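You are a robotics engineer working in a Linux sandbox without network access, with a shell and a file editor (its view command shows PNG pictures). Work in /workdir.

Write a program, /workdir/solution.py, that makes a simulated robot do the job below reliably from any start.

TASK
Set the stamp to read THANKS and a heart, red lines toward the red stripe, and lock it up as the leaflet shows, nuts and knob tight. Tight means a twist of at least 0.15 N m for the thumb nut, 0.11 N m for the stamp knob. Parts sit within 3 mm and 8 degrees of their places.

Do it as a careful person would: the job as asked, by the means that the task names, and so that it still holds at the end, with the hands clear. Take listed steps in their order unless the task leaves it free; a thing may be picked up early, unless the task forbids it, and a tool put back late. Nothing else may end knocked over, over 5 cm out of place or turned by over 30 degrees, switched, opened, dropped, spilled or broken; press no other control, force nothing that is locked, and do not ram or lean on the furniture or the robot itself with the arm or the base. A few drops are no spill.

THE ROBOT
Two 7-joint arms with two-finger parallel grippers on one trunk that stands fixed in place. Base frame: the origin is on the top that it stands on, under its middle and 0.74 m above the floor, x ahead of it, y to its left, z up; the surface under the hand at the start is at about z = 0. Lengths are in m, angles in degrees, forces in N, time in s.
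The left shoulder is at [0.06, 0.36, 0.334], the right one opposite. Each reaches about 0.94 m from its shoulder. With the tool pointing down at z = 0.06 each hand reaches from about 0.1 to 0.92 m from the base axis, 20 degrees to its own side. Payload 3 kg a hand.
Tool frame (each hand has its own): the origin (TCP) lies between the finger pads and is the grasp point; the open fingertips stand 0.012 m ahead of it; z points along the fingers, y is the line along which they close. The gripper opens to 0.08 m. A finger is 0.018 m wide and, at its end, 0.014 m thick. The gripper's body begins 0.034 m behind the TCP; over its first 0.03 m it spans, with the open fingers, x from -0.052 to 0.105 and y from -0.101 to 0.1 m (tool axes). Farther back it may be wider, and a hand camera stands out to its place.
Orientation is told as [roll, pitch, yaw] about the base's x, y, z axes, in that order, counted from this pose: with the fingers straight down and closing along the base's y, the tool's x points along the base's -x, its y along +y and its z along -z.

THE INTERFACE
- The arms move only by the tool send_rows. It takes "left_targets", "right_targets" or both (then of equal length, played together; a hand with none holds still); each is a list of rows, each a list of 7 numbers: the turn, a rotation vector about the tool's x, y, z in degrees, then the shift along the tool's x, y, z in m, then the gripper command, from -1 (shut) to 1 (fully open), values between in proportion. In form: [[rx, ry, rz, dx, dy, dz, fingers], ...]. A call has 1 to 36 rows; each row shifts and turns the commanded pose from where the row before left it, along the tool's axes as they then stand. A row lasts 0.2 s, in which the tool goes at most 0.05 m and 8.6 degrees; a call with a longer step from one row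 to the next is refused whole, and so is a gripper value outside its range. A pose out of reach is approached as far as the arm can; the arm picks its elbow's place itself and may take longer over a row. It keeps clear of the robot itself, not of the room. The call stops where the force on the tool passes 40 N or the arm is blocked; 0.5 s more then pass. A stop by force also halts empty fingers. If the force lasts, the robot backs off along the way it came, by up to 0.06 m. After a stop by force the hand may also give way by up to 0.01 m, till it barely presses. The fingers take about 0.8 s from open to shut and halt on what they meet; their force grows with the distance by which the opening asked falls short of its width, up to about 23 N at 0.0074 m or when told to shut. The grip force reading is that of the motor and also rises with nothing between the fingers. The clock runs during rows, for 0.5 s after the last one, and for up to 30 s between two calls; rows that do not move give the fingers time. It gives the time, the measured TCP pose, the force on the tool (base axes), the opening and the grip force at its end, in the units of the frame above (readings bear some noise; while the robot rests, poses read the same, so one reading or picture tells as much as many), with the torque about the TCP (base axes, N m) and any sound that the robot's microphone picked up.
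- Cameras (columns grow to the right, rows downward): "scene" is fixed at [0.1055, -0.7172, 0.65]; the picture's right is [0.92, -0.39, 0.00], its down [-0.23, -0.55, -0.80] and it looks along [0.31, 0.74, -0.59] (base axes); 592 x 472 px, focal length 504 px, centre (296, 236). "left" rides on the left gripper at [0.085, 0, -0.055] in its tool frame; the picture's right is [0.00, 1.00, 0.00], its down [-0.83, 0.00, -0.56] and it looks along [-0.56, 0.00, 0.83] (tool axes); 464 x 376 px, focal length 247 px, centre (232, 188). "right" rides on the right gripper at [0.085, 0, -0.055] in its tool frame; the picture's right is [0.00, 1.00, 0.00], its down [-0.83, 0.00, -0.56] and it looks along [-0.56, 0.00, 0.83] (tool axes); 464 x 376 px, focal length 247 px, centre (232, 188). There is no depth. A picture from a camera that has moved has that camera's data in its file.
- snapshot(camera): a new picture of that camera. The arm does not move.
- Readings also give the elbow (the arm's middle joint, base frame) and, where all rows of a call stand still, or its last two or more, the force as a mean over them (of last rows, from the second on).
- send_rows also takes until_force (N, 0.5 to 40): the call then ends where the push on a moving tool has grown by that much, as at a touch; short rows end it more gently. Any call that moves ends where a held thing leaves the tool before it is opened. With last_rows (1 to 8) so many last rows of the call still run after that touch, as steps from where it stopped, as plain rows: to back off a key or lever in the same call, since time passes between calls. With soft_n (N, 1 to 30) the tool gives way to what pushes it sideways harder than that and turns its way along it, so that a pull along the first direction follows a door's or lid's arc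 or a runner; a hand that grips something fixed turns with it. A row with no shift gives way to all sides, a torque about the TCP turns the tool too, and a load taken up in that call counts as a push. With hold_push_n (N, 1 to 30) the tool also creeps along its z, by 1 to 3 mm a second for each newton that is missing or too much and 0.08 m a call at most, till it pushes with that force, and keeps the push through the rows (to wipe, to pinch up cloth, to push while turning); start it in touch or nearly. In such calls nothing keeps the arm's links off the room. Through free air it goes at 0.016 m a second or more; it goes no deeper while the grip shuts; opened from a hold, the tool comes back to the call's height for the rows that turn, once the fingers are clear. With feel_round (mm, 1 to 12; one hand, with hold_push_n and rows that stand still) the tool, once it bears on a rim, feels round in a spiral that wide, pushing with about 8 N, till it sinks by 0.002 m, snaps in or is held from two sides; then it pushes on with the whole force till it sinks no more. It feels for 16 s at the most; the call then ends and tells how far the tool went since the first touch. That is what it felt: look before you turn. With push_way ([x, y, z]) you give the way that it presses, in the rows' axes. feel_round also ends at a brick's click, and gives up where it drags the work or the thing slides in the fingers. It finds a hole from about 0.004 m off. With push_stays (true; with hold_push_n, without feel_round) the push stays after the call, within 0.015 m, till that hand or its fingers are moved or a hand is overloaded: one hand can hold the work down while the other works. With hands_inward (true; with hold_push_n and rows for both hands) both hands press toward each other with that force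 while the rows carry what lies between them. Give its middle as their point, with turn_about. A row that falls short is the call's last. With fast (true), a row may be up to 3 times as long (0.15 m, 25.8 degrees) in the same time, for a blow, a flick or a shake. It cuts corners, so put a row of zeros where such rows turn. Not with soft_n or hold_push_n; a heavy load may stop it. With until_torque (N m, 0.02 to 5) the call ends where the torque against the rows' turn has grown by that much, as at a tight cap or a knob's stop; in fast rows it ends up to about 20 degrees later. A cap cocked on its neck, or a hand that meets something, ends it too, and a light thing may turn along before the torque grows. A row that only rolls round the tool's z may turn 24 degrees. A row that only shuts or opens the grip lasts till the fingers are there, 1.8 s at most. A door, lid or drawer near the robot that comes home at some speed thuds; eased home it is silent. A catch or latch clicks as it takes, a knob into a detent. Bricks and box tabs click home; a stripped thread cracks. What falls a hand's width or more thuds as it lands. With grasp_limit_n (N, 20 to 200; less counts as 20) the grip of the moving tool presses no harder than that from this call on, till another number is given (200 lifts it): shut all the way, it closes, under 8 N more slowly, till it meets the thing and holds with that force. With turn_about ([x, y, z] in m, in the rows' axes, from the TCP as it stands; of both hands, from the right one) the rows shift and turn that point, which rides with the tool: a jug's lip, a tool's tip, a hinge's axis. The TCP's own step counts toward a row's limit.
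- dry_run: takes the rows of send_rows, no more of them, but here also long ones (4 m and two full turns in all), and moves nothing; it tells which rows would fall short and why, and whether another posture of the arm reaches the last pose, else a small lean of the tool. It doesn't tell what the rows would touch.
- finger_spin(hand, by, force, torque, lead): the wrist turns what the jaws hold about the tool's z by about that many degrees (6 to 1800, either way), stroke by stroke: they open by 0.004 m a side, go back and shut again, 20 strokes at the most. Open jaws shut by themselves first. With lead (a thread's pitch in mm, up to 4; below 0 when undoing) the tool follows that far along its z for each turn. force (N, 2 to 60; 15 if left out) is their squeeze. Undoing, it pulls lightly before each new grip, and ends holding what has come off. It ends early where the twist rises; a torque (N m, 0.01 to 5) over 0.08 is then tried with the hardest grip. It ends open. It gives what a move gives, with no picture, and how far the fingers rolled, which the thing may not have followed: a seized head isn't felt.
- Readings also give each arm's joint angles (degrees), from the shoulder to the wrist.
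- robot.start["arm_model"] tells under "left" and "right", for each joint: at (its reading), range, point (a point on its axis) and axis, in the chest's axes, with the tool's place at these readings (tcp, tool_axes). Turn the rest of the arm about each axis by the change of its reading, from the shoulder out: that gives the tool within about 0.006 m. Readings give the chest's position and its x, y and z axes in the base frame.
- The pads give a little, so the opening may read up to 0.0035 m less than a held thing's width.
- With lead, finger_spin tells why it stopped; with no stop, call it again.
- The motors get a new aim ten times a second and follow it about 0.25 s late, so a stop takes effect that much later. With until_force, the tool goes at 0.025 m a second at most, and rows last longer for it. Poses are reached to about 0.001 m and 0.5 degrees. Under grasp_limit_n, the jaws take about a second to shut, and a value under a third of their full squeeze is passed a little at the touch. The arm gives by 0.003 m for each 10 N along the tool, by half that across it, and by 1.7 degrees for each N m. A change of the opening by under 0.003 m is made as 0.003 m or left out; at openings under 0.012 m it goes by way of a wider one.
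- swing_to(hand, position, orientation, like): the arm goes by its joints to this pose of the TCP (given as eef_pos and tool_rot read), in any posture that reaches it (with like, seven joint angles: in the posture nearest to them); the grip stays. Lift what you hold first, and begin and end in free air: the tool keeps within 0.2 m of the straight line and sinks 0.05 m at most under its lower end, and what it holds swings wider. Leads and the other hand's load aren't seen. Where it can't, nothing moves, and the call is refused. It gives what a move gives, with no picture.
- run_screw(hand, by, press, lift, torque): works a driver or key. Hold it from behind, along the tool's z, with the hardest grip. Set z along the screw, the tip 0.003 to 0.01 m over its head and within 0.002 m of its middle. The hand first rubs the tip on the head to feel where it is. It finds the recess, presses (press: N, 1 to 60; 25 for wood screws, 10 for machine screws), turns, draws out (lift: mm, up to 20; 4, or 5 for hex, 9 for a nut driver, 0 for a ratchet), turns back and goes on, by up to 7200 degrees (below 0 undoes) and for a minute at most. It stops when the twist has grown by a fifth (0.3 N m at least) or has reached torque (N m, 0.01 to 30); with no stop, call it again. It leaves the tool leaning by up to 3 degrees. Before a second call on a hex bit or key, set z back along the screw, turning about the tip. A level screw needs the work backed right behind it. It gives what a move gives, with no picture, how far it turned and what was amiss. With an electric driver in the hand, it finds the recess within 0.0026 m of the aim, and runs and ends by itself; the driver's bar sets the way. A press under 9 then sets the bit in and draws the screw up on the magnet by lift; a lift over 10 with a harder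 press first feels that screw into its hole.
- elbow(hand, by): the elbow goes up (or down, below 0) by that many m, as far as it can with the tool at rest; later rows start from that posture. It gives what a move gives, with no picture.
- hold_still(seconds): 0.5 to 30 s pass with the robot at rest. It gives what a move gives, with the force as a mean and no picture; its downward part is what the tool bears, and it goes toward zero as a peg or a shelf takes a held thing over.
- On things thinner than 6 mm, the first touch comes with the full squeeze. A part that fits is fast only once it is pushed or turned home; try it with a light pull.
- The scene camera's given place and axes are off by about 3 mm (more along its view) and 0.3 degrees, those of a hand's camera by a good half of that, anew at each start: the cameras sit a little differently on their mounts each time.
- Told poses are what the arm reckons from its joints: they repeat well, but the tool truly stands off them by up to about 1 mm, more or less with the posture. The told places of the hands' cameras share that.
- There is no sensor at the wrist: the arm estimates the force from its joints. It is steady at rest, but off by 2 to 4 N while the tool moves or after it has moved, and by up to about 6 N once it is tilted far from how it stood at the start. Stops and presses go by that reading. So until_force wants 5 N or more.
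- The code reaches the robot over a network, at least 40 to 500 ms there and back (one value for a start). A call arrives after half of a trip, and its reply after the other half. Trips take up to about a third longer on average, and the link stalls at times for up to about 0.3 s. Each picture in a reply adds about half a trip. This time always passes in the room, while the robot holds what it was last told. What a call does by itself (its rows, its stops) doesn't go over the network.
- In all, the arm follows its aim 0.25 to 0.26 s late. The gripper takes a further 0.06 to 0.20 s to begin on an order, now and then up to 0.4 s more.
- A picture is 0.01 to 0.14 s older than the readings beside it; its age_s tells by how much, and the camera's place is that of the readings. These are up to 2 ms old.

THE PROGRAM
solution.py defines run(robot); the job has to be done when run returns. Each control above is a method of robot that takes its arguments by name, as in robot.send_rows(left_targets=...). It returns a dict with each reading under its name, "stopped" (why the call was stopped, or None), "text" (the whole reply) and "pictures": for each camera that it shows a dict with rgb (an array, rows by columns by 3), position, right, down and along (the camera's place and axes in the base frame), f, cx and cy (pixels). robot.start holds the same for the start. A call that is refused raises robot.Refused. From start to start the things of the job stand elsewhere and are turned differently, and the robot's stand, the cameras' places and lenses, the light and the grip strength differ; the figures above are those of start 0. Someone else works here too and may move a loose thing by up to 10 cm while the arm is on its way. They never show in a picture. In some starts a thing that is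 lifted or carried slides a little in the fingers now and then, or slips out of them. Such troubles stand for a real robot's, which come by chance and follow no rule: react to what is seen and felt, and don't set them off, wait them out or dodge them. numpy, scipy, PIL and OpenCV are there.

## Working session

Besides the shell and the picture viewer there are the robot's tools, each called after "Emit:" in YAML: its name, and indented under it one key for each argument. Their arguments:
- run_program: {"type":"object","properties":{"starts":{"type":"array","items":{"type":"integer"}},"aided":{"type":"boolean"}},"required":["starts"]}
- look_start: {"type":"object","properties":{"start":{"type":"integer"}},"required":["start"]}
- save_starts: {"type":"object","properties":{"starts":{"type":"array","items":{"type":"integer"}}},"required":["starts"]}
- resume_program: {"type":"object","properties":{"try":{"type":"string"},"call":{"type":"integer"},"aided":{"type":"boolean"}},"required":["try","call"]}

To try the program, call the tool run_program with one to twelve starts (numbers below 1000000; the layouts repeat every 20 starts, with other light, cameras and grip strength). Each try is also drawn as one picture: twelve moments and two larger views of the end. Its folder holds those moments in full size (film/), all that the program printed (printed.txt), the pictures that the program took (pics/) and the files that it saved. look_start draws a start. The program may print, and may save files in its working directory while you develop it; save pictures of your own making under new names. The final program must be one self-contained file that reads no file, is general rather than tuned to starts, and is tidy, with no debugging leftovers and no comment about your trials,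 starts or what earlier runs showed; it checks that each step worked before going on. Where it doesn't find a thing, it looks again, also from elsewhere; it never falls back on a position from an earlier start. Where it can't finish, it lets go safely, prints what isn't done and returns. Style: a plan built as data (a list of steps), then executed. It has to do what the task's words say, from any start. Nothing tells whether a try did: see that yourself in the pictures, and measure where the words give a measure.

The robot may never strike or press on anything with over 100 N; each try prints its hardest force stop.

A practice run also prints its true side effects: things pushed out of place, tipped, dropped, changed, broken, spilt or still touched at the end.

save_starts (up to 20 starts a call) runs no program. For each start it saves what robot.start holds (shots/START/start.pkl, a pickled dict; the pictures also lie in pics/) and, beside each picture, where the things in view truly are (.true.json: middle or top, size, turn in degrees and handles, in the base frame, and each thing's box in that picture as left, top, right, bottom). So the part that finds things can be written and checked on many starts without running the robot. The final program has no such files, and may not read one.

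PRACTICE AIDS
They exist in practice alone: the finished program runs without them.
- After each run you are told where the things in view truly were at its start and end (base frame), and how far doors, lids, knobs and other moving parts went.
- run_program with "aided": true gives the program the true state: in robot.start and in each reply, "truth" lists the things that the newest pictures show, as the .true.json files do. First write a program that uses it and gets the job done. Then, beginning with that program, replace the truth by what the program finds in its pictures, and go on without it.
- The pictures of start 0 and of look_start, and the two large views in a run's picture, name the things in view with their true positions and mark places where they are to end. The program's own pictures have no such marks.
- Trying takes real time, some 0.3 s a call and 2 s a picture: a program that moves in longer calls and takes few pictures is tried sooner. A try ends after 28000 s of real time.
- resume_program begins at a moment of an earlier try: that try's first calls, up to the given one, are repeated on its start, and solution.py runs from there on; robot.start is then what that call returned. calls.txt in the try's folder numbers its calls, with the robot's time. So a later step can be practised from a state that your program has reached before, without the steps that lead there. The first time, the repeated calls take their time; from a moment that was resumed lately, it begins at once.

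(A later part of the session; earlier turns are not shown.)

Emit:
run_program:
  starts: [49,173,116,183,111,128,120,109,184,155,143,102]
  aided: true

```text
start 49: the program ran to its end; ended at 875 s after 488 calls; force stops 0; side effects: none; picture: runs/028_start49/film.png
truly, at the start (base frame, m): letter k block middle [0.368, 0.518, 0.009], turned 33.0 degrees; heart block middle [0.333, 0.528, 0.009], turned 130.0 degrees; letter a block middle [0.461, 0.426, 0.021], turned 47.0 degrees; letter s block middle [0.454, 0.5, 0.015], turned -144.0 degrees; letter t block middle [0.477, 0.176, 0.021], turned -77.0 degrees; letter n block middle [0.258, 0.163, 0.021], turned 51.0 degrees; letter h block middle [0.27, 0.037, 0.021], turned -11.0 degrees; locking plate middle [0.323, -0.126, 0.014], turned -4.0 degrees; thumb nut middle [0.328, 0.005, 0.013], turned -118.0 degrees; thumb nut middle [0.377, -0.275, 0.01], turned -53.0 degrees; stamp knob middle [0.507, -0.208, 0.021], turned -137.0 degrees; letter r block middle [0.318, 0.415, 0.021], turned 0.0 degrees; letter e block middle [0.458, 0.291, 0.021], turned -90.0 degrees; stamp leaflet middle [0.643, 0.11, 0.133], turned -90.0 degrees; teal stitched napkin middle [0.336, 0.702, 0.001], its own corners [[0.468, 0.58, 0.001], [0.459, 0.824, 0.002], [0.213, 0.818, 0.001], [0.221, 0.574, 0.003]], 100% lying open; stamp frame middle [0.403, 0.11, 0.029], turned -90.0 degrees
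truly, at the end (base frame, m): letter k block middle [0.447, 0.476, 0.015], turned -18.0 degrees; heart block middle [0.333, 0.528, 0.009], turned 130.0 degrees; letter a block middle [0.404, 0.132, 0.021], turned -90.0 degrees; letter s block middle [0.454, 0.5, 0.015], turned -144.0 degrees; letter t block middle [0.403, 0.174, 0.021], turned -90.0 degrees; letter n block middle [0.403, 0.111, 0.021], turned -89.0 degrees; letter h block middle [0.404, 0.153, 0.021], turned -90.0 degrees; locking plate middle [0.323, -0.126, 0.014], turned -4.0 degrees; thumb nut middle [0.328, 0.005, 0.013], turned -118.0 degrees; thumb nut middle [0.377, -0.275, 0.01], turned -53.0 degrees; stamp knob middle [0.507, -0.208, 0.021], turned -137.0 degrees; teal stitched napkin middle [0.336, 0.702, 0.001], its own corners [[0.468, 0.58, 0.001], [0.459, 0.824, 0.002], [0.213, 0.818, 0.001], [0.221, 0.574, 0.003]], 100% lying open; letter r block middle [0.318, 0.415, 0.021], turned 0.0 degrees

start 173: the program ran to its end; ended at 1187 s after 340 calls; force stops 0; side effects: none; picture: runs/028_start173/film.png
truly, at the start (base frame, m): letter k block middle [0.358, 0.354, 0.015], turned -78.0 degrees; heart block middle [0.284, 0.072, 0.021], turned -11.0 degrees; letter a block middle [0.398, 0.283, 0.021], turned 79.0 degrees; letter s block middle [0.293, -0.004, 0.021], turned -158.0 degrees; letter t block middle [0.323, 0.086, 0.021], turned -159.0 degrees; letter n block middle [0.3, 0.191, 0.021], turned -54.0 degrees; letter h block middle [0.205, 0.026, 0.021], turned 84.0 degrees; locking plate middle [0.413, -0.391, 0.014], turned 31.0 degrees; thumb nut middle [0.297, -0.297, 0.013], turned -170.0 degrees; thumb nut middle [0.432, -0.294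, 0.013], turned 19.0 degrees; stamp knob middle [0.28, -0.182, 0.021], turned 178.0 degrees; stamp leaflet middle [0.601, -0.024, 0.133], turned -90.0 degrees; letter e block middle [0.408, 0.141, 0.021], turned -90.0 degrees; stamp frame middle [0.353, -0.04, 0.029], turned -90.0 degrees; letter r block middle [0.268, 0.265, 0.021], turned 0.0 degrees; stamp parts board middle [0.323, -0.04, 0.008], turned -90.0 degrees
truly, at the end (base frame, m): letter k block middle [0.352, -0.06, 0.021], turned -90.0 degrees; heart block middle [0.352, -0.103, 0.021], turned -90.0 degrees; letter a block middle [0.352, -0.018, 0.021], turned -90.0 degrees; letter s block middle [0.352, -0.082, 0.021], turned -90.0 degrees; letter t block middle [0.352, 0.024, 0.021], turned -90.0 degrees; letter n block middle [0.352, -0.039, 0.021], turned -90.0 degrees; letter h block middle [0.352, 0.003, 0.021], turned -90.0 degrees; locking plate middle [0.352, -0.039, 0.044], turned 90.0 degrees; thumb nut middle [0.352, 0.049, 0.049], turned 157.0 degrees; thumb nut middle [0.352, -0.127, 0.049], turned -3.0 degrees; stamp knob middle [0.352, -0.039, 0.066], turned 158.0 degrees; teal stitched napkin middle [0.286, 0.552, 0.001], its own corners [[0.418, 0.43, 0.001], [0.409, 0.674, 0.002], [0.163, 0.668, 0.001], [0.171, 0.424, 0.003]], 100% lying open

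start 116: the program ran to its end; ended at 1079 s after 335 calls; force stops 0; side effects: none; picture: runs/028_start116/film.png
truly, at the start (base frame, m): letter k block middle [0.227, 0.279, 0.021], turned -120.0 degrees; heart block middle [0.442, 0.404, 0.015], turned -107.0 degrees; letter a block middle [0.33, 0.118, 0.021], turned 111.0 degrees; letter s block middle [0.269, 0.329, 0.021], turned -84.0 degrees; letter t block middle [0.394, 0.17, 0.021], turned -9.0 degrees; letter n block middle [0.316, 0.176, 0.021], turned 147.0 degrees; letter h block middle [0.248, 0.222, 0.021], turned -45.0 degrees; locking plate middle [0.409, -0.29, 0.014], turned -70.0 degrees; thumb nut middle [0.514, -0.28, 0.013], turned 157.0 degrees; thumb nut middle [0.353, -0.079, 0.013], turned 168.0 degrees; stamp knob middle [0.328, -0.305, 0.028], turned -90.0 degrees; stamp leaflet middle [0.643, 0.01, 0.133], turned -90.0 degrees; letter e block middle [0.458, 0.191, 0.021], turned -90.0 degrees; stamp frame middle [0.403, 0.01, 0.029], turned -90.0 degrees; letter r block middle [0.318, 0.315, 0.021], turned 0.0 degrees; stamp parts board middle [0.373, 0.01, 0.008], turned -90.0 degrees
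truly, at the end (base frame, m): letter k block middle [0.403, -0.01, 0.021], turned -90.0 degrees; heart block middle [0.403, -0.052, 0.021], turned -90.0 degrees; letter a block middle [0.403, 0.032, 0.021], turned -90.0 degrees; letter s block middle [0.403, -0.031, 0.021], turned -90.0 degrees; letter t block middle [0.403, 0.074, 0.021], turned -90.0 degrees; letter n block middle [0.403, 0.011, 0.021], turned -90.0 degrees; letter h block middle [0.403, 0.053, 0.021], turned -90.0 degrees; locking plate middle [0.402, 0.01, 0.044], turned -90.0 degrees; thumb nut middle [0.402, -0.077, 0.049], turned 136.0 degrees; thumb nut middle [0.403, 0.099, 0.049], turned 148.0 degrees; stamp knob middle [0.402, 0.01, 0.066], turned -99.0 degrees; teal stitched napkin middle [0.336, 0.602, 0.001], its own corners [[0.468, 0.48, 0.001], [0.459, 0.724, 0.002], [0.213, 0.718, 0.001], [0.221, 0.474, 0.003]], 100% lying open; letter r block middle [0.318, 0.315, 0.021], turned 0.0 degrees

start 183: the program ran to its end; ended at 1193 s after 397 calls; force stops 0; side effects: none; picture: runs/028_start183/film.png
truly, at the start (base frame, m): letter k block middle [0.172, 0.142, 0.021], turned 4.0 degrees; heart block middle [0.302, 0.243, 0.021], turned -107.0 degrees; letter a block middle [0.201, 0.073, 0.021], turned 176.0 degrees; letter s block middle [0.256, 0.056, 0.021], turned 119.0 degrees; letter t block middle [0.407, -0.045, 0.021], turned 71.0 degrees; letter n block middle [0.323, 0.186, 0.021], turned 131.0 degrees; letter h block middle [0.248, 0.114, 0.021], turned -38.0 degrees; locking plate middle [0.377, -0.294, 0.02], turned -112.0 degrees; thumb nut middle [0.332, -0.434, 0.007], turned -148.0 degrees; thumb nut middle [0.292, -0.171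, 0.013], turned 39.0 degrees; stamp knob middle [0.281, -0.343, 0.021], turned -151.0 degrees; stamp leaflet middle [0.593, -0.04, 0.133], turned -90.0 degrees; letter e block middle [0.408, 0.141, 0.021], turned -90.0 degrees; stamp frame middle [0.353, -0.04, 0.029], turned -90.0 degrees; stamp parts board middle [0.323, -0.04, 0.008], turned -90.0 degrees; letter r block middle [0.268, 0.265, 0.021], turned 0.0 degrees
truly, at the end (base frame, m): letter k block middle [0.352, -0.06, 0.021], turned -90.0 degrees; heart block middle [0.352, -0.102, 0.021], turned -90.0 degrees; letter a block middle [0.352, -0.018, 0.021], turned -90.0 degrees; letter s block middle [0.352, -0.081, 0.021], turned -90.0 degrees; letter t block middle [0.352, 0.024, 0.021], turned -90.0 degrees; letter n block middle [0.352, -0.039, 0.021], turned -90.0 degrees; letter h block middle [0.352, 0.003, 0.021], turned -90.0 degrees; locking plate middle [0.352, -0.039, 0.044], turned -90.0 degrees; thumb nut middle [0.352, -0.127, 0.049], turned -115.0 degrees; thumb nut middle [0.353, 0.049, 0.049], turned 26.0 degrees; stamp knob middle [0.352, -0.039, 0.066], turned 98.0 degrees; teal stitched napkin middle [0.286, 0.552, 0.001], its own corners [[0.418, 0.43, 0.001], [0.409, 0.674, 0.002], [0.162, 0.668, 0.001], [0.171, 0.424, 0.003]], 100% lying open

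start 111: the program ran to its end; ended at 1210 s after 402 calls; force stops 0; side effects: none; picture: runs/028_start111/film.png
truly, at the start (base frame, m): letter k block middle [0.216, 0.223, 0.021], turned -134.0 degrees; heart block middle [0.226, -0.051, 0.021], turned 14.0 degrees; letter a block middle [0.305, 0.099, 0.021], turned -152.0 degrees; letter s block middle [0.41, 0.316, 0.021], turned 154.0 degrees; letter t block middle [0.426, -0.056, 0.021], turned -9.0 degrees; letter n block middle [0.302, 0.167, 0.021], turned 6.0 degrees; letter h block middle [0.392, 0.228, 0.021], turned 14.0 degrees; locking plate middle [0.43, -0.372, 0.014], turned -146.0 degrees; thumb nut middle [0.308, -0.241, 0.013], turned -14.0 degrees; thumb nut middle [0.336, -0.328, 0.013], turned 35.0 degrees; stamp knob middle [0.274, -0.403, 0.021], turned -121.0 degrees; stamp leaflet middle [0.597, -0.035, 0.133], turned -89.0 degrees; letter e block middle [0.408, 0.141, 0.021], turned -90.0 degrees; stamp frame middle [0.353, -0.04, 0.029], turned -90.0 degrees; stamp parts board middle [0.323, -0.04, 0.008], turned -90.0 degrees; letter r block middle [0.268, 0.265, 0.021], turned 0.0 degrees
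truly, at the end (base frame, m): letter k block middle [0.352, -0.06, 0.021], turned -90.0 degrees; heart block middle [0.352, -0.102, 0.021], turned -90.0 degrees; letter a block middle [0.352, -0.018, 0.021], turned -90.0 degrees; letter s block middle [0.352, -0.081, 0.021], turned -90.0 degrees; letter t block middle [0.353, 0.024, 0.021], turned -90.0 degrees; letter n block middle [0.352, -0.039, 0.021], turned -90.0 degrees; letter h block middle [0.353, 0.003, 0.021], turned -90.0 degrees; locking plate middle [0.352, -0.039, 0.044], turned 90.0 degrees; thumb nut middle [0.353, 0.049, 0.049], turned -34.0 degrees; thumb nut middle [0.352, -0.127, 0.049], turned 17.0 degrees; stamp knob middle [0.352, -0.039, 0.066], turned 50.0 degrees; teal stitched napkin middle [0.286, 0.552, 0.001], its own corners [[0.418, 0.43, 0.001], [0.409, 0.674, 0.002], [0.163, 0.668, 0.001], [0.171, 0.424, 0.003]], 100% lying open

start 128: the program ran to its end; ended at 1303 s after 419 calls; force stops 0; side effects: none; picture: runs/028_start128/film.png
truly, at the start (base frame, m): letter k block middle [0.271, 0.277, 0.021], turned -46.0 degrees; heart block middle [0.237, 0.346, 0.021], turned -96.0 degrees; letter a block middle [0.245, 0.417, 0.021], turned -100.0 degrees; letter s block middle [0.219, 0.105, 0.021], turned 74.0 degrees; letter t block middle [0.472, 0.212, 0.021], turned -76.0 degrees; letter n block middle [0.281, 0.314, 0.021], turned 0.0 degrees; letter h block middle [0.253, 0.194, 0.021], turned 134.0 degrees; locking plate middle [0.405, -0.279, 0.012], turned -179.0 degrees; thumb nut middle [0.49, -0.125, 0.013], turned 20.0 degrees; thumb nut middle [0.398, -0.209, 0.013], turned 144.0 degrees; stamp knob middle [0.501, -0.18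, 0.021], turned 130.0 degrees; letter e block middle [0.458, 0.291, 0.021], turned -90.0 degrees; stamp leaflet middle [0.643, 0.11, 0.133], turned -90.0 degrees; letter r block middle [0.318, 0.415, 0.021], turned 0.0 degrees; stamp frame middle [0.403, 0.11, 0.029], turned -90.0 degrees; stamp parts board middle [0.373, 0.11, 0.008], turned -90.0 degrees
truly, at the end (base frame, m): letter k block middle [0.402, 0.088, 0.021], turned -90.0 degrees; heart block middle [0.403, 0.046, 0.021], turned -90.0 degrees; letter a block middle [0.403, 0.13, 0.021], turned -91.0 degrees; letter s block middle [0.403, 0.067, 0.021], turned -90.0 degrees; letter t block middle [0.403, 0.172, 0.021], turned -91.0 degrees; letter h block middle [0.403, 0.151, 0.021], turned -90.0 degrees; locking plate middle [0.403, 0.109, 0.044], turned 90.0 degrees; thumb nut middle [0.403, 0.197, 0.049], turned 1.0 degrees; thumb nut middle [0.402, 0.021, 0.049], turned 123.0 degrees; stamp knob middle [0.403, 0.109, 0.066], turned 114.0 degrees; teal stitched napkin middle [0.336, 0.702, 0.001], its own corners [[0.468, 0.58, 0.001], [0.459, 0.824, 0.002], [0.213, 0.818, 0.001], [0.221, 0.574, 0.003]], 100% lying open; letter r block middle [0.318, 0.415, 0.021], turned 0.0 degrees

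start 120: the program ran to its end; ended at 1127 s after 361 calls; force stops 0; side effects: none; picture: runs/028_start120/film.png
truly, at the start (base frame, m): letter k block middle [0.409, 0.352, 0.021], turned -124.0 degrees; heart block middle [0.293, 0.149, 0.021], turned 91.0 degrees; letter a block middle [0.244, 0.28, 0.021], turned -72.0 degrees; letter s block middle [0.287, 0.031, 0.021], turned 21.0 degrees; letter t block middle [0.491, 0.211, 0.021], turned 7.0 degrees; letter n block middle [0.322, 0.367, 0.021], turned -148.0 degrees; letter h block middle [0.393, 0.267, 0.021], turned 133.0 degrees; locking plate middle [0.422, -0.222, 0.021], turned -117.0 degrees; thumb nut middle [0.353, -0.09, 0.013], turned 102.0 degrees; thumb nut middle [0.501, -0.27, 0.013], turned 41.0 degrees; stamp knob middle [0.327, -0.352, 0.021], turned -38.0 degrees; stamp leaflet middle [0.643, 0.01, 0.133], turned -90.0 degrees; letter r block middle [0.318, 0.315, 0.021], turned 0.0 degrees; teal stitched napkin middle [0.336, 0.602, 0.001], its own corners [[0.468, 0.48, 0.001], [0.459, 0.724, 0.002], [0.213, 0.718, 0.001], [0.221, 0.474, 0.003]], 100% lying open; letter e block middle [0.458, 0.191, 0.021], turned -90.0 degrees; stamp frame middle [0.403, 0.01, 0.029], turned -90.0 degrees
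truly, at the end (base frame, m): letter k block middle [0.403, -0.011, 0.021], turned -90.0 degrees; heart block middle [0.403, -0.053, 0.021], turned -90.0 degrees; letter a block middle [0.403, 0.031, 0.021], turned -90.0 degrees; letter s block middle [0.403, -0.032, 0.021], turned -90.0 degrees; letter t block middle [0.404, 0.073, 0.021], turned -90.0 degrees; letter n block middle [0.403, 0.01, 0.021], turned -90.0 degrees; letter h block middle [0.404, 0.052, 0.021], turned -90.0 degrees; locking plate middle [0.403, 0.01, 0.044], turned -90.0 degrees; thumb nut middle [0.404, 0.098, 0.049], turned 93.0 degrees; thumb nut middle [0.403, -0.078, 0.049], turned 24.0 degrees; stamp knob middle [0.403, 0.01, 0.066], turned 96.0 degrees; teal stitched napkin middle [0.336, 0.602, 0.001], its own corners [[0.468, 0.48, 0.001], [0.459, 0.724, 0.002], [0.213, 0.718, 0.001], [0.221, 0.474, 0.003]], 100% lying open; letter r block middle [0.318, 0.315, 0.021], turned 0.0 degrees

start 109: the program ran to its end; ended at 1233 s after 436 calls; force stops 0; side effects: none; picture: runs/028_start109/film.png
truly, at the start (base frame, m): letter k block middle [0.368, 0.518, 0.009], turned 33.0 degrees; heart block middle [0.333, 0.529, 0.009], turned 130.0 degrees; letter a block middle [0.461, 0.426, 0.021], turned 47.0 degrees; letter s block middle [0.454, 0.5, 0.015], turned -144.0 degrees; letter t block middle [0.477, 0.176, 0.021], turned -77.0 degrees; letter n block middle [0.258, 0.163, 0.021], turned 51.0 degrees; letter h block middle [0.27, 0.037, 0.021], turned -11.0 degrees; locking plate middle [0.323, -0.126, 0.014], turned -4.0 degrees; thumb nut middle [0.328, 0.005, 0.013], turned -118.0 degrees; thumb nut middle [0.377, -0.275, 0.01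], turned -53.0 degrees; stamp knob middle [0.507, -0.208, 0.021], turned -137.0 degrees; stamp leaflet middle [0.643, 0.11, 0.133], turned -90.0 degrees; letter e block middle [0.458, 0.291, 0.021], turned -90.0 degrees; letter r block middle [0.318, 0.415, 0.021], turned 0.0 degrees; stamp frame middle [0.403, 0.11, 0.029], turned -90.0 degrees; stamp parts board middle [0.373, 0.11, 0.008], turned -90.0 degrees
truly, at the end (base frame, m): letter k block middle [0.403, 0.089, 0.021], turned -90.0 degrees; heart block middle [0.403, 0.047, 0.021], turned -90.0 degrees; letter a block middle [0.403, 0.131, 0.021], turned -90.0 degrees; letter s block middle [0.403, 0.068, 0.021], turned -90.0 degrees; letter t block middle [0.402, 0.173, 0.021], turned -89.0 degrees; letter n block middle [0.403, 0.11, 0.021], turned -90.0 degrees; letter h block middle [0.402, 0.152, 0.021], turned -90.0 degrees; locking plate middle [0.403, 0.111, 0.044], turned -89.0 degrees; thumb nut middle [0.402, 0.198, 0.049], turned 167.0 degrees; thumb nut middle [0.403, 0.022, 0.049], turned -1.0 degrees; stamp knob middle [0.403, 0.111, 0.066], turned 68.0 degrees; teal stitched napkin middle [0.336, 0.702, 0.001], its own corners [[0.468, 0.58, 0.001], [0.459, 0.824, 0.002], [0.212, 0.818, 0.001], [0.221, 0.574, 0.003]], 100% lying open; letter r block middle [0.318, 0.415, 0.021], turned 0.0 degrees

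start 184: the program ran to its end; ended at 1127 s after 356 calls; force stops 0; side effects: none; picture: runs/028_start184/film.png
truly, at the start (base frame, m): letter k block middle [0.412, 0.338, 0.021], turned -75.0 degrees; heart block middle [0.212, 0.219, 0.021], turned -142.0 degrees; letter a block middle [0.289, 0.339, 0.021], turned -38.0 degrees; letter s block middle [0.294, 0.083, 0.021], turned 24.0 degrees; letter t block middle [0.461, -0.028, 0.021], turned -152.0 degrees; letter n block middle [0.198, 0.035, 0.021], turned -98.0 degrees; letter h block middle [0.172, -0.025, 0.021], turned 80.0 degrees; locking plate middle [0.428, -0.338, 0.022], turned 34.0 degrees; thumb nut middle [0.278, -0.225, 0.013], turned -90.0 degrees; thumb nut middle [0.298, -0.294, 0.013], turned -12.0 degrees; stamp knob middle [0.278, -0.355, 0.028], turned -90.0 degrees; stamp leaflet middle [0.593, -0.04, 0.133], turned -90.0 degrees; stamp frame middle [0.353, -0.04, 0.029], turned -90.0 degrees; letter e block middle [0.408, 0.141, 0.021], turned -90.0 degrees; stamp parts board middle [0.323, -0.04, 0.008], turned -90.0 degrees; letter r block middle [0.268, 0.265, 0.021], turned 0.0 degrees
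truly, at the end (base frame, m): letter k block middle [0.352, -0.06, 0.021], turned -90.0 degrees; heart block middle [0.352, -0.102, 0.021], turned -90.0 degrees; letter a block middle [0.353, -0.018, 0.021], turned -90.0 degrees; letter s block middle [0.352, -0.081, 0.021], turned -90.0 degrees; letter t block middle [0.353, 0.024, 0.021], turned -90.0 degrees; letter n block middle [0.352, -0.039, 0.021], turned -90.0 degrees; letter h block middle [0.353, 0.003, 0.021], turned -90.0 degrees; locking plate middle [0.353, -0.04, 0.044], turned 90.0 degrees; thumb nut middle [0.353, 0.049, 0.049], turned -104.0 degrees; thumb nut middle [0.352, -0.127, 0.049], turned -33.0 degrees; stamp knob middle [0.353, -0.04, 0.066], turned -179.0 degrees; teal stitched napkin middle [0.286, 0.552, 0.001], its own corners [[0.418, 0.43, 0.001], [0.409, 0.674, 0.002], [0.162, 0.668, 0.001], [0.171, 0.424, 0.003]], 100% lying open

start 155: the program ran to its end; ended at 1200 s after 410 calls; force stops 0; side effects: none; picture: runs/028_start155/film.png
truly, at the start (base frame, m): letter k block middle [0.367, 0.352, 0.015], turned -155.0 degrees; heart block middle [0.372, 0.234, 0.021], turned 42.0 degrees; letter s block middle [0.306, -0.099, 0.021], turned 174.0 degrees; letter t block middle [0.452, -0.024, 0.021], turned -38.0 degrees; letter n block middle [0.272, 0.033, 0.021], turned 8.0 degrees; letter h block middle [0.288, -0.03, 0.021], turned -51.0 degrees; locking plate middle [0.398, -0.285, 0.024], turned -90.0 degrees; thumb nut middle [0.455, -0.339, 0.013], turned 54.0 degrees; thumb nut middle [0.296, -0.149, 0.013], turned -136.0 degrees; stamp knob middle [0.303, -0.358, 0.021], turned 59.0 degrees; letter e block middle [0.408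, 0.141, 0.021], turned -90.0 degrees; stamp leaflet middle [0.593, -0.04, 0.133], turned -90.0 degrees; stamp frame middle [0.353, -0.04, 0.029], turned -90.0 degrees; stamp parts board middle [0.323, -0.04, 0.008], turned -90.0 degrees
truly, at the end (base frame, m): letter k block middle [0.353, -0.061, 0.021], turned -90.0 degrees; heart block middle [0.353, -0.103, 0.021], turned -90.0 degrees; letter a block middle [0.353, -0.018, 0.021], turned -90.0 degrees; letter s block middle [0.353, -0.082, 0.021], turned -90.0 degrees; letter t block middle [0.353, 0.024, 0.021], turned -90.0 degrees; letter n block middle [0.353, -0.039, 0.021], turned -90.0 degrees; letter h block middle [0.353, 0.002, 0.021], turned -90.0 degrees; locking plate middle [0.352, -0.039, 0.044], turned -91.0 degrees; thumb nut middle [0.352, -0.127, 0.049], turned 32.0 degrees; thumb nut middle [0.354, 0.049, 0.049], turned -154.0 degrees; stamp knob middle [0.352, -0.039, 0.066], turned 65.0 degrees; teal stitched napkin middle [0.286, 0.552, 0.001], its own corners [[0.418, 0.43, 0.001], [0.409, 0.674, 0.002], [0.163, 0.668, 0.001], [0.171, 0.424, 0.003]], 100% lying open

start 143: the program ran to its end; ended at 1111 s after 356 calls; force stops 0; side effects: none; picture: runs/028_start143/film.png
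truly, at the start (base frame, m): letter k block middle [0.172, 0.142, 0.021], turned 4.0 degrees; heart block middle [0.302, 0.243, 0.021], turned -107.0 degrees; letter a block middle [0.201, 0.073, 0.021], turned 176.0 degrees; letter s block middle [0.256, 0.056, 0.021], turned 119.0 degrees; letter t block middle [0.407, -0.045, 0.021], turned 71.0 degrees; letter n block middle [0.323, 0.186, 0.021], turned 131.0 degrees; letter h block middle [0.248, 0.114, 0.021], turned -38.0 degrees; locking plate middle [0.377, -0.294, 0.02], turned -112.0 degrees; thumb nut middle [0.332, -0.434, 0.007], turned -148.0 degrees; thumb nut middle [0.292, -0.171, 0.013], turned 39.0 degrees; stamp knob middle [0.281, -0.343, 0.021], turned -151.0 degrees; stamp leaflet middle [0.593, -0.04, 0.133], turned -90.0 degrees; letter e block middle [0.408, 0.141, 0.021], turned -90.0 degrees; stamp frame middle [0.353, -0.04, 0.029], turned -90.0 degrees; stamp parts board middle [0.323, -0.04, 0.008], turned -90.0 degrees; letter r block middle [0.268, 0.265, 0.021], turned 0.0 degrees
truly, at the end (base frame, m): letter k block middle [0.352, -0.06, 0.021], turned -90.0 degrees; heart block middle [0.352, -0.102, 0.021], turned -90.0 degrees; letter a block middle [0.352, -0.018, 0.021], turned -90.0 degrees; letter s block middle [0.352, -0.081, 0.021], turned -90.0 degrees; letter t block middle [0.352, 0.024, 0.021], turned -90.0 degrees; letter n block middle [0.352, -0.039, 0.021], turned -90.0 degrees; letter h block middle [0.352, 0.003, 0.021], turned -90.0 degrees; locking plate middle [0.351, -0.039, 0.044], turned -90.0 degrees; thumb nut middle [0.352, -0.127, 0.049], turned -156.0 degrees; thumb nut middle [0.352, 0.049, 0.049], turned 25.0 degrees; stamp knob middle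 [0.351, -0.039, 0.066], turned -156.0 degrees; teal stitched napkin middle [0.286, 0.552, 0.001], its own corners [[0.418, 0.43, 0.001], [0.409, 0.674, 0.002], [0.162, 0.668, 0.001], [0.171, 0.424, 0.003]], 100% lying open

start 102: the program ran to its end; ended at 1068 s after 349 calls; force stops 0; side effects: none; picture: runs/028_start102/film.png
truly, at the start (base frame, m): letter k block middle [0.33, 0.317, 0.021], turned -47.0 degrees; heart block middle [0.3, 0.072, 0.021], turned 146.0 degrees; letter a block middle [0.247, -0.001, 0.021], turned -106.0 degrees; letter s block middle [0.28, -0.094, 0.021], turned -133.0 degrees; letter t block middle [0.441, -0.01, 0.021], turned 131.0 degrees; letter n block middle [0.385, 0.276, 0.021], turned 7.0 degrees; letter h block middle [0.199, 0.199, 0.021], turned 69.0 degrees; locking plate middle [0.295, -0.282, 0.014], turned 14.0 degrees; thumb nut middle [0.291, -0.17, 0.013], turned 108.0 degrees; thumb nut middle [0.481, -0.339, 0.013], turned -65.0 degrees; stamp knob middle [0.26, -0.439, 0.015], turned -133.0 degrees; stamp leaflet middle [0.602, -0.04, 0.133], turned -90.0 degrees; stamp frame middle [0.353, -0.04, 0.029], turned -90.0 degrees; stamp parts board middle [0.323, -0.04, 0.008], turned -90.0 degrees; letter e block middle [0.408, 0.141, 0.021], turned -90.0 degrees
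truly, at the end (base frame, m): letter k block middle [0.352, -0.06, 0.021], turned -90.0 degrees; heart block middle [0.352, -0.102, 0.021], turned -90.0 degrees; letter a block middle [0.353, -0.019, 0.021], turned -90.0 degrees; letter s block middle [0.352, -0.081, 0.021], turned -90.0 degrees; letter t block middle [0.353, 0.023, 0.021], turned -90.0 degrees; letter n block middle [0.352, -0.04, 0.021], turned -90.0 degrees; letter h block middle [0.353, 0.003, 0.021], turned -91.0 degrees; locking plate middle [0.353, -0.04, 0.044], turned -91.0 degrees; thumb nut middle [0.353, 0.048, 0.049], turned 85.0 degrees; thumb nut middle [0.352, -0.128, 0.049], turned -94.0 degrees; stamp knob middle [0.353, -0.04, 0.066], turned 116.0 degrees; teal stitched napkin middle [0.286, 0.552, 0.001], its own corners [[0.418, 0.43, 0.001], [0.409, 0.674, 0.002], [0.163, 0.668, 0.001], [0.171, 0.424, 0.003]], 100% lying open
```

```bash
cd /workdir; python3 dev/dig.py runs/028_start* | grep -v -E ': [LR][0-9]+( feel2 s s( s)?)?$' | grep -v 'real time' | cut -c1-420
```

```text
== runs/028_start102
#229 t400 left thumb n: L0 feel4 s s s
#293 t824 knob: R50 set_down REF L0 feel2 s s s
== runs/028_start109
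#77 t144 A block: L0 !#91 the left arm did not arrive: stopped (left hand) L0
#142 t250 K block: L0 !#151 the block is no longer where it was L30 [#166 s0.78 -2,-0,1 0d] set_down R0
#227 t418 heart block: L50 [#238 s0.80 -2,0,2 0d] set_down REF R0
#273 t496 lay the plat: L0 feel4
#360 t959 knob: L0 set_down L35 [#395 s0.85 -1,0,2 0d] set_down L0 feel2 s s s
== runs/028_start111
#127 t243 K block: R0 set_down R0
#217 t418 lay the plat: L10 set_down L0
#290 t696 right thumb : L0 feel2 !#313 the left hand did not arrive: fell short s s s
#326 t917 knob: R50 set_down L20 [#358 s0.62 2,0,-1 0d] set_down L0 feel2 s s s
== runs/028_start116
#78 t155 A block: R0 [#93 s0.56 -0,0,3 0d]
#125 t240 K block: R20 set_down R0
== runs/028_start120
#83 t179 A block: R10 set_down R0
#152 t303 K block: R0 feel4
#307 t884 knob: L25 set_down L0 feel2 s s s
== runs/028_start128
#77 t174 A block: L40 set_down R0
#125 t279 N block: R10 set_down R0
#190 t411 S block: R0 feel4
#214 t461 heart block: R30 set_down R10
#256 t536 lay the plat: L0 [#267 s0.69 -3,0,-0 2d] set_down L0
#364 t1040 knob: R15 set_down [#380 s0.87 -2,-0,1 0d] R0 feel2 s s s
== runs/028_start143
#254 t611 right thumb : L20 set_down L0 feel2 s s
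#301 t832 knob: L35 [#312 s0.86 -1,-0,2 0d] set_down REF L0 feel2 s s s
== runs/028_start155
#78 t152 A block: R0 !#91 the right arm did not arrive: stopped (right han R0
#117 t228 N block: R0 [#131 s0.66 0,-0,2 0d]
#213 t403 lay the plat: L0 !#235 the plate does not go home !#245 the plate does not go home put_back L0
#336 t920 knob: L10 set_down L20 set_down L0 feel2 s s s
== runs/028_start173
#198 t428 lay the plat: R0 [#208 s0.84 2,0,0 0d] feel4
#285 t900 knob: L25 set_down REF L0 feel2 s s s
== runs/028_start183
#256 t610 right thumb : L20 !#266 the fingers missed the nut R30 set_down !#291 the right hand did not arrive: stopped in row 8  L0 !#309 the left arm did not arrive: stopped (left hand) L0 feel2 s s s
#342 t932 knob: L40 set_down REF L0 feel2 s s s
== runs/028_start184
#29 t65 T block: L20 set_down L0
#145 t280 K block: R0 [#159 s0.68 -0,0,2 0d]
#191 t366 heart block: R0 set_down R0
#233 t444 lay the plat: R10 feel4
== runs/028_start49
#125 t237 K block: L0 [#138 s0.70 -2,-0,-0 0d] set_down REF REF REF REF REF !#149 the left arm finds no clear way set_down REF REF REF REF !#157 the left arm finds no clear way set_down REF REF REF REF REF !#168 the left arm finds no clear way put_back L0 set_down REF REF REF REF REF !#194 the left arm finds no clear way set_down REF REF REF REF REF !#196 the left arm finds no clear way set_down REF REF REF REF REF !
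```

```bash
cd /workdir; wc -l src/*
```

```text
   18 src/a_head.py
  152 src/b_geometry.py
  106 src/c_kinematics.py
  248 src/d_arm.py
  163 src/e_shapes.py
  210 src/f_view.py
   62 src/g_labels.py
  286 src/h_bench.py
   28 src/i_plan.py
  253 src/j_grips.py
  376 src/k_job.py
 1902 total
```

```bash
cd /workdir; cat src/a_head.py src/b_geometry.py src/c_kinematics.py
```

```text
"""Sets a letter stamp to THANKS and a heart and locks it up.

The hand cameras find the parts, which are then fitted with models of their edges.
Every part is moved by the same means: choose an arm and a grip that are clear at both
ends, look again from close by, take it, measure it in the fingers, seat it, check it.
Lengths are in m; poses are 4 x 4 matrices in the base frame.
"""
import itertools
from contextlib import suppress
from dataclasses import dataclass, field, replace
from functools import cache, cached_property, partial

import cv2
import numpy as np
from scipy import ndimage
from scipy.spatial import ConvexHull
from scipy.spatial.transform import Rotation


# ---------------------------------------------------------------- geometry

UP = np.array([0.0, 0.0, 1.0])
DOWNWARD = np.diag([-1.0, 1.0, -1.0])


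def rot(axis, degrees):
    """Rotation matrices about the axis 0, 1 or 2, for one angle or an array of them."""
    a = np.radians(degrees)
    i, j = (axis + 1) % 3, (axis + 2) % 3
    m = np.zeros(np.shape(a) + (3, 3))
    m[..., axis, axis] = 1
    m[..., i, i] = m[..., j, j] = np.cos(a)
    m[..., j, i] = np.sin(a)
    m[..., i, j] = -np.sin(a)
    return m


def pose(place=(0, 0, 0), turn=None):
    m = np.eye(4)
    m[:3, 3] = place
    if turn is not None:
        m[:3, :3] = turn
    return m


def inverse(m):
    return pose(-m[:3, :3].T @ m[:3, 3], m[:3, :3].T)


def apply(m, points):
    return np.asarray(points) @ m[:3, :3].T + m[:3, 3]


def shifted(m, by):
    return pose(m[:3, 3] + by, m[:3, :3])


def nudged(m, step):
    """The pose after a shift and a turn about its own origin, both in base axes."""
    return pose(m[:3, 3] + step[:3], Rotation.from_rotvec(step[3:]).as_matrix() @ m[:3, :3])


def unit(v):
    return v / np.maximum(np.linalg.norm(v, axis=-1, keepdims=True), 1e-12)


def angle(a, b):
    return float(np.degrees(np.arccos(np.clip(unit(a) @ unit(b), -1, 1))))


def turn_onto(a, b):
    """The least rotation that takes one direction onto another."""
    return Rotation.from_rotvec(unit(np.cross(a, b)) * np.radians(angle(a, b))).as_matrix()


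def tilt(m):
    return angle(m[:3, 2], UP)


def gap(a, b):
    """Distance and angle between two poses."""
    turn = Rotation.from_matrix(a[:3, :3].T @ b[:3, :3]).magnitude()
    return float(np.linalg.norm(a[:3, 3] - b[:3, 3])), float(np.degrees(turn))


def heading(v):
    return float(np.degrees(np.arctan2(v[1], v[0])))


def wrap(degrees, low=-180.0):
    return (degrees - low) % 360 + low


def tool_pose(place, yaw=0.0, pitch=0.0):
    """A tool pointing down; a pitch above 0 raises the camera's side."""
    return pose(place, rot(2, yaw) @ rot(1, pitch) @ DOWNWARD)


def lattice(low, high, step):
    """Points on the faces of a box."""
    axes = [np.linspace(a, b, max(2, int(np.ceil((b - a) / step)) + 1)) for a, b in zip(low, high)]
    points = np.array(list(itertools.product(*axes)))
    return points[(np.isclose(points, low) | np.isclose(points, high)).any(1)]


@dataclass
class Solid:
    """A box or, with a profile of (radius, height) pairs, a turned body round its own z."""
    at: np.ndarray
    half: np.ndarray
    profile: np.ndarray = None

    def moved(self, by):
        return Solid(by @ self.at, self.half, self.profile)

    @property
    def extent(self):
        return np.abs(self.at[:3, :3]) @ self.half

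    @property
    def corners(self):
        return apply(self.at, self.half * list(itertools.product((-1, 1), repeat=3)))

    def distance(self, points):
        local = (points - self.at[:3, 3]) @ self.at[:3, :3]
        over = np.abs(local) - self.half
        if self.profile is not None:
            radius = np.interp(local[:, 2], self.profile[:, 1], self.profile[:, 0])
            over[:, 0] = np.hypot(local[:, 0], local[:, 1]) - radius
            over[:, 1] = -1
        return np.linalg.norm(np.maximum(over, 0), axis=1) + np.minimum(over.max(1), 0)


def box(low, high):
    """A box between two corners, given in mm."""
    low, high = np.array(low) / 1000, np.array(high) / 1000
    return Solid(pose((low + high) / 2), (high - low) / 2)


def turned(profile, x=0.0):
    """A turned body from (radius, height) pairs in mm, from the bottom up."""
    profile = np.array(profile) / 1000
    middle, radius = (profile[0, 1] + profile[-1, 1]) / 2, profile[:, 0].max()
    half = np.array([radius, radius, profile[-1, 1] - middle])
    return Solid(pose((x / 1000, 0, middle)), half, profile - (0, middle))


def clearance(solids, points, reach=0.05, table=True):
    """Distance of points from the solids and the table's plane; exact where under the reach."""
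    flat = points.reshape(-1, 3)
    nearest = flat[:, 2].copy() if table else np.full(len(flat), reach)
    low, high = flat.min(0, initial=9) - reach, flat.max(0, initial=-9) + reach
    for solid in solids:
        middle, extent = solid.at[:3, 3], solid.extent
        if (middle + extent > low).all() and (middle - extent < high).all():
            nearest = np.minimum(nearest, solid.distance(flat))
    return nearest.reshape(points.shape[:-1])


def floor(solids, points, grow=0.0):
    """The height of the solids' tops under some points, with their outlines grown a little."""
    heights = np.zeros(len(points))
    low, high = points.min(0)[:2] - 0.01, points.max(0)[:2] + 0.01
    for solid in solids:
        middle, extent = solid.at[:3, 3], solid.extent
        if ((middle + extent)[:2] > low).all() and ((middle - extent)[:2] < high).all():
            under = solid.distance(points * (1, 1, 0) + middle * UP) < grow
            heights[under] = np.maximum(heights[under], middle[2] + extent[2])
    return heights


# ---------------------------------------------------------------- the arms' build

UPPER_ARM = np.array([0.0825, 0.0, 0.316])
FOREARM = np.array([-0.0825, 0.0, 0.384])
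WRIST_TO_TCP = np.array([-0.088, 0.0, 0.207])
MOST_FOLDED, MOST_ROLLED = 165.0, 114.0
WRIST_FROM_SHOULDER = 0.274
FINGER_TIP = 0.012
HAND_BODY = np.vstack([
    lattice((-0.025, -0.101, -0.045), (0.025, 0.101, -0.034), 0.013),
    lattice((-0.052, -0.101, -0.11), (0.034, 0.101, -0.045), 0.022),
    lattice((0.03, -0.008, -0.075), (0.07, 0.008, -0.055), 0.02),
    lattice((0.068, -0.016, -0.08), (0.102, 0.016, -0.05), 0.016)])
FINGER = np.vstack([
    lattice((-0.009, 0.0, -0.008), (0.009, 0.014, FINGER_TIP), 0.005),
    lattice((-0.01, 0.004, -0.022), (0.01, 0.02, -0.012), 0.01),
    lattice((-0.011, 0.008, -0.034), (0.011, 0.027, -0.026), 0.01)])
# Balls that cover the links: (link, x, y, z, radius); link 0 is the foot, 5 the hand.
BALLS = np.array(
    [(0, 0, 0, z, r) for z, r in ((-0.29, 0.095), (-0.2, 0.07), (-0.1, 0.07), (0, 0.085))]
    + [(1, 0, 0, 0.11, 0.06), (1, 0, 0, 0.21, 0.06), (1, 0.0825, 0, 0.316, 0.085)]
    + [(2, -0.0825, 0, z, 0.06) for z in (0.1, 0.19)]
    + [(3, 0, 0, -0.09, 0.06), (3, 0, 0, 0, 0.075)]
    + [(4, -0.088, 0, z, r) for z, r in ((-0.035, 0.064), (0.01, 0.058), (0.065, 0.052))]
    + [(5, 0, y, -0.072, 0.036) for y in (-0.075, -0.0375, 0, 0.0375, 0.075)]
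    + [(5, 0.087, 0, -0.06, 0.024)])
LINK_OF, RADII, WRIST_BALL = BALLS[:, 0].astype(int), BALLS[:, 4], 10
MAST = box((-60, -60, 0), (60, 60, 1000))
PLINTH = turned([(98, 0), (98, 155)])


def hand_points(opening):
    finger = FINGER + (0, opening / 2, 0)
    return np.vstack([finger, finger * (1, -1, 1), HAND_BODY])


class Chain:
    """Forward and inverse kinematics of one arm, in the joint angles that it reads."""

    def __init__(self, model, chest):
        self.shoulder = np.array(model["point"][0]) + chest
        self.plinth = PLINTH.moved(pose(self.shoulder * (1, 1, 0)))
        self.low, self.high = np.array(model["range"]).T
        self.high[3], self.low[4], self.high[4] = MOST_FOLDED, -MOST_ROLLED, MOST_ROLLED
        side = np.sign(model["axis"][0][2])
        self.signs = np.array([side, 1, side, 1, side, 1, side])

    def frames(self, joints):
        """Axes and origins of the six links, for an array of postures."""
        q = np.atleast_2d(joints) * self.signs
        upper = rot(2, q[:, 0]) @ rot(1, q[:, 1]) @ rot(2, q[:, 2])
        fore = upper @ rot(1, q[:, 3])
        rolled = fore @ rot(2, q[:, 4])
        wrist = rolled @ rot(1, q[:, 5])
        root = np.broadcast_to(self.shoulder, (len(q), 3))
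        elbow = root + upper @ UPPER_ARM
        centre = elbow + fore @ FOREARM
        axes = [rot(2, q[:, 0]), upper, fore, rolled, wrist, wrist @ rot(2, q[:, 6])]
        origins = [root, root, elbow, centre, centre, centre + wrist @ WRIST_TO_TCP]
        return np.stack(axes, 1), np.stack(origins, 1)

    def tool(self, joints):
        axes, origins = self.frames(joints)
        return pose(origins[0, 5], axes[0, 5])

    def balls(self, joints):
        axes, origins = self.frames(joints)
        return origins[:, LINK_OF] + np.einsum("nbij,bj->nbi", axes[:, LINK_OF], BALLS[:, 1:4])

    def margin(self, joints):
        return np.minimum(joints - self.low, self.high - joints)

    def solve(self, tool):
        """The postures that reach a pose, one family for each angle of the last joint."""
        q7 = np.arange(self.low[6] + 2, self.high[6], 2.0) * self.signs[6]
        wrist = tool[:3, :3] @ rot(2, -q7)
        line = tool[:3, 3] - wrist @ WRIST_TO_TCP - self.shoulder
        a, b = np.linalg.norm(UPPER_ARM), np.linalg.norm(FOREARM)
        cosine = ((line ** 2).sum(1) - a * a - b * b) / (2 * a * b)
        q4 = np.degrees(np.arccos(np.clip(cosine, -1, 1))) + angle(UPPER_ARM, FOREARM)
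        u = rot(1, -q4) @ UPPER_ARM + FOREARM
        w = np.einsum("nji,nj->ni", wrist, line)
        sine = -w[:, 1] / u[:, 0]
        real = (np.abs(cosine) < 1) & (np.abs(sine) < 1)
        q4, q7, u, w, wrist = q4[real], q7[real], u[real], w[real], wrist[real]
        found = []
        first = np.degrees(np.arcsin(sine[real]))
        for q5 in (first, 180 - first):
            q6 = np.degrees(np.arctan2(u[:, 0] * np.cos(np.radians(q5)), u[:, 2])
                            - np.arctan2(w[:, 0], w[:, 2]))
            m = wrist @ rot(1, -q6) @ rot(2, -q5) @ rot(1, -q4)
            q1 = np.degrees(np.arctan2(m[:, 1, 2], m[:, 0, 2]))
            q2 = np.degrees(np.arccos(np.clip(m[:, 2, 2], -1, 1)))
            q3 = np.degrees(np.arctan2(m[:, 2, 1], -m[:, 2, 0]))
            found.append(np.stack([q1, q2, q3, q4, q5, q6, q7], 1))
            found.append(np.stack([q1 + 180, -q2, q3 + 180, q4, q5, q6, q7], 1))
        joints = wrap(np.vstack(found) * self.signs, self.low)
        return joints[self.margin(joints).min(1) > 2]

    def strain(self, joints):
        """How awkward postures are: near the joints' ends, or wound up."""
        tight = np.maximum(0, 1 - self.margin(joints) / (20, 20, 20, 9, 20, 20, 25)) ** 2
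        wound = (joints[:, [0, 2, 4]] / (200, 110, 100)) ** 2
        return 3 * tight.sum(1) + wound.sum(1) + 2 * (joints[:, 3] < 45)
```

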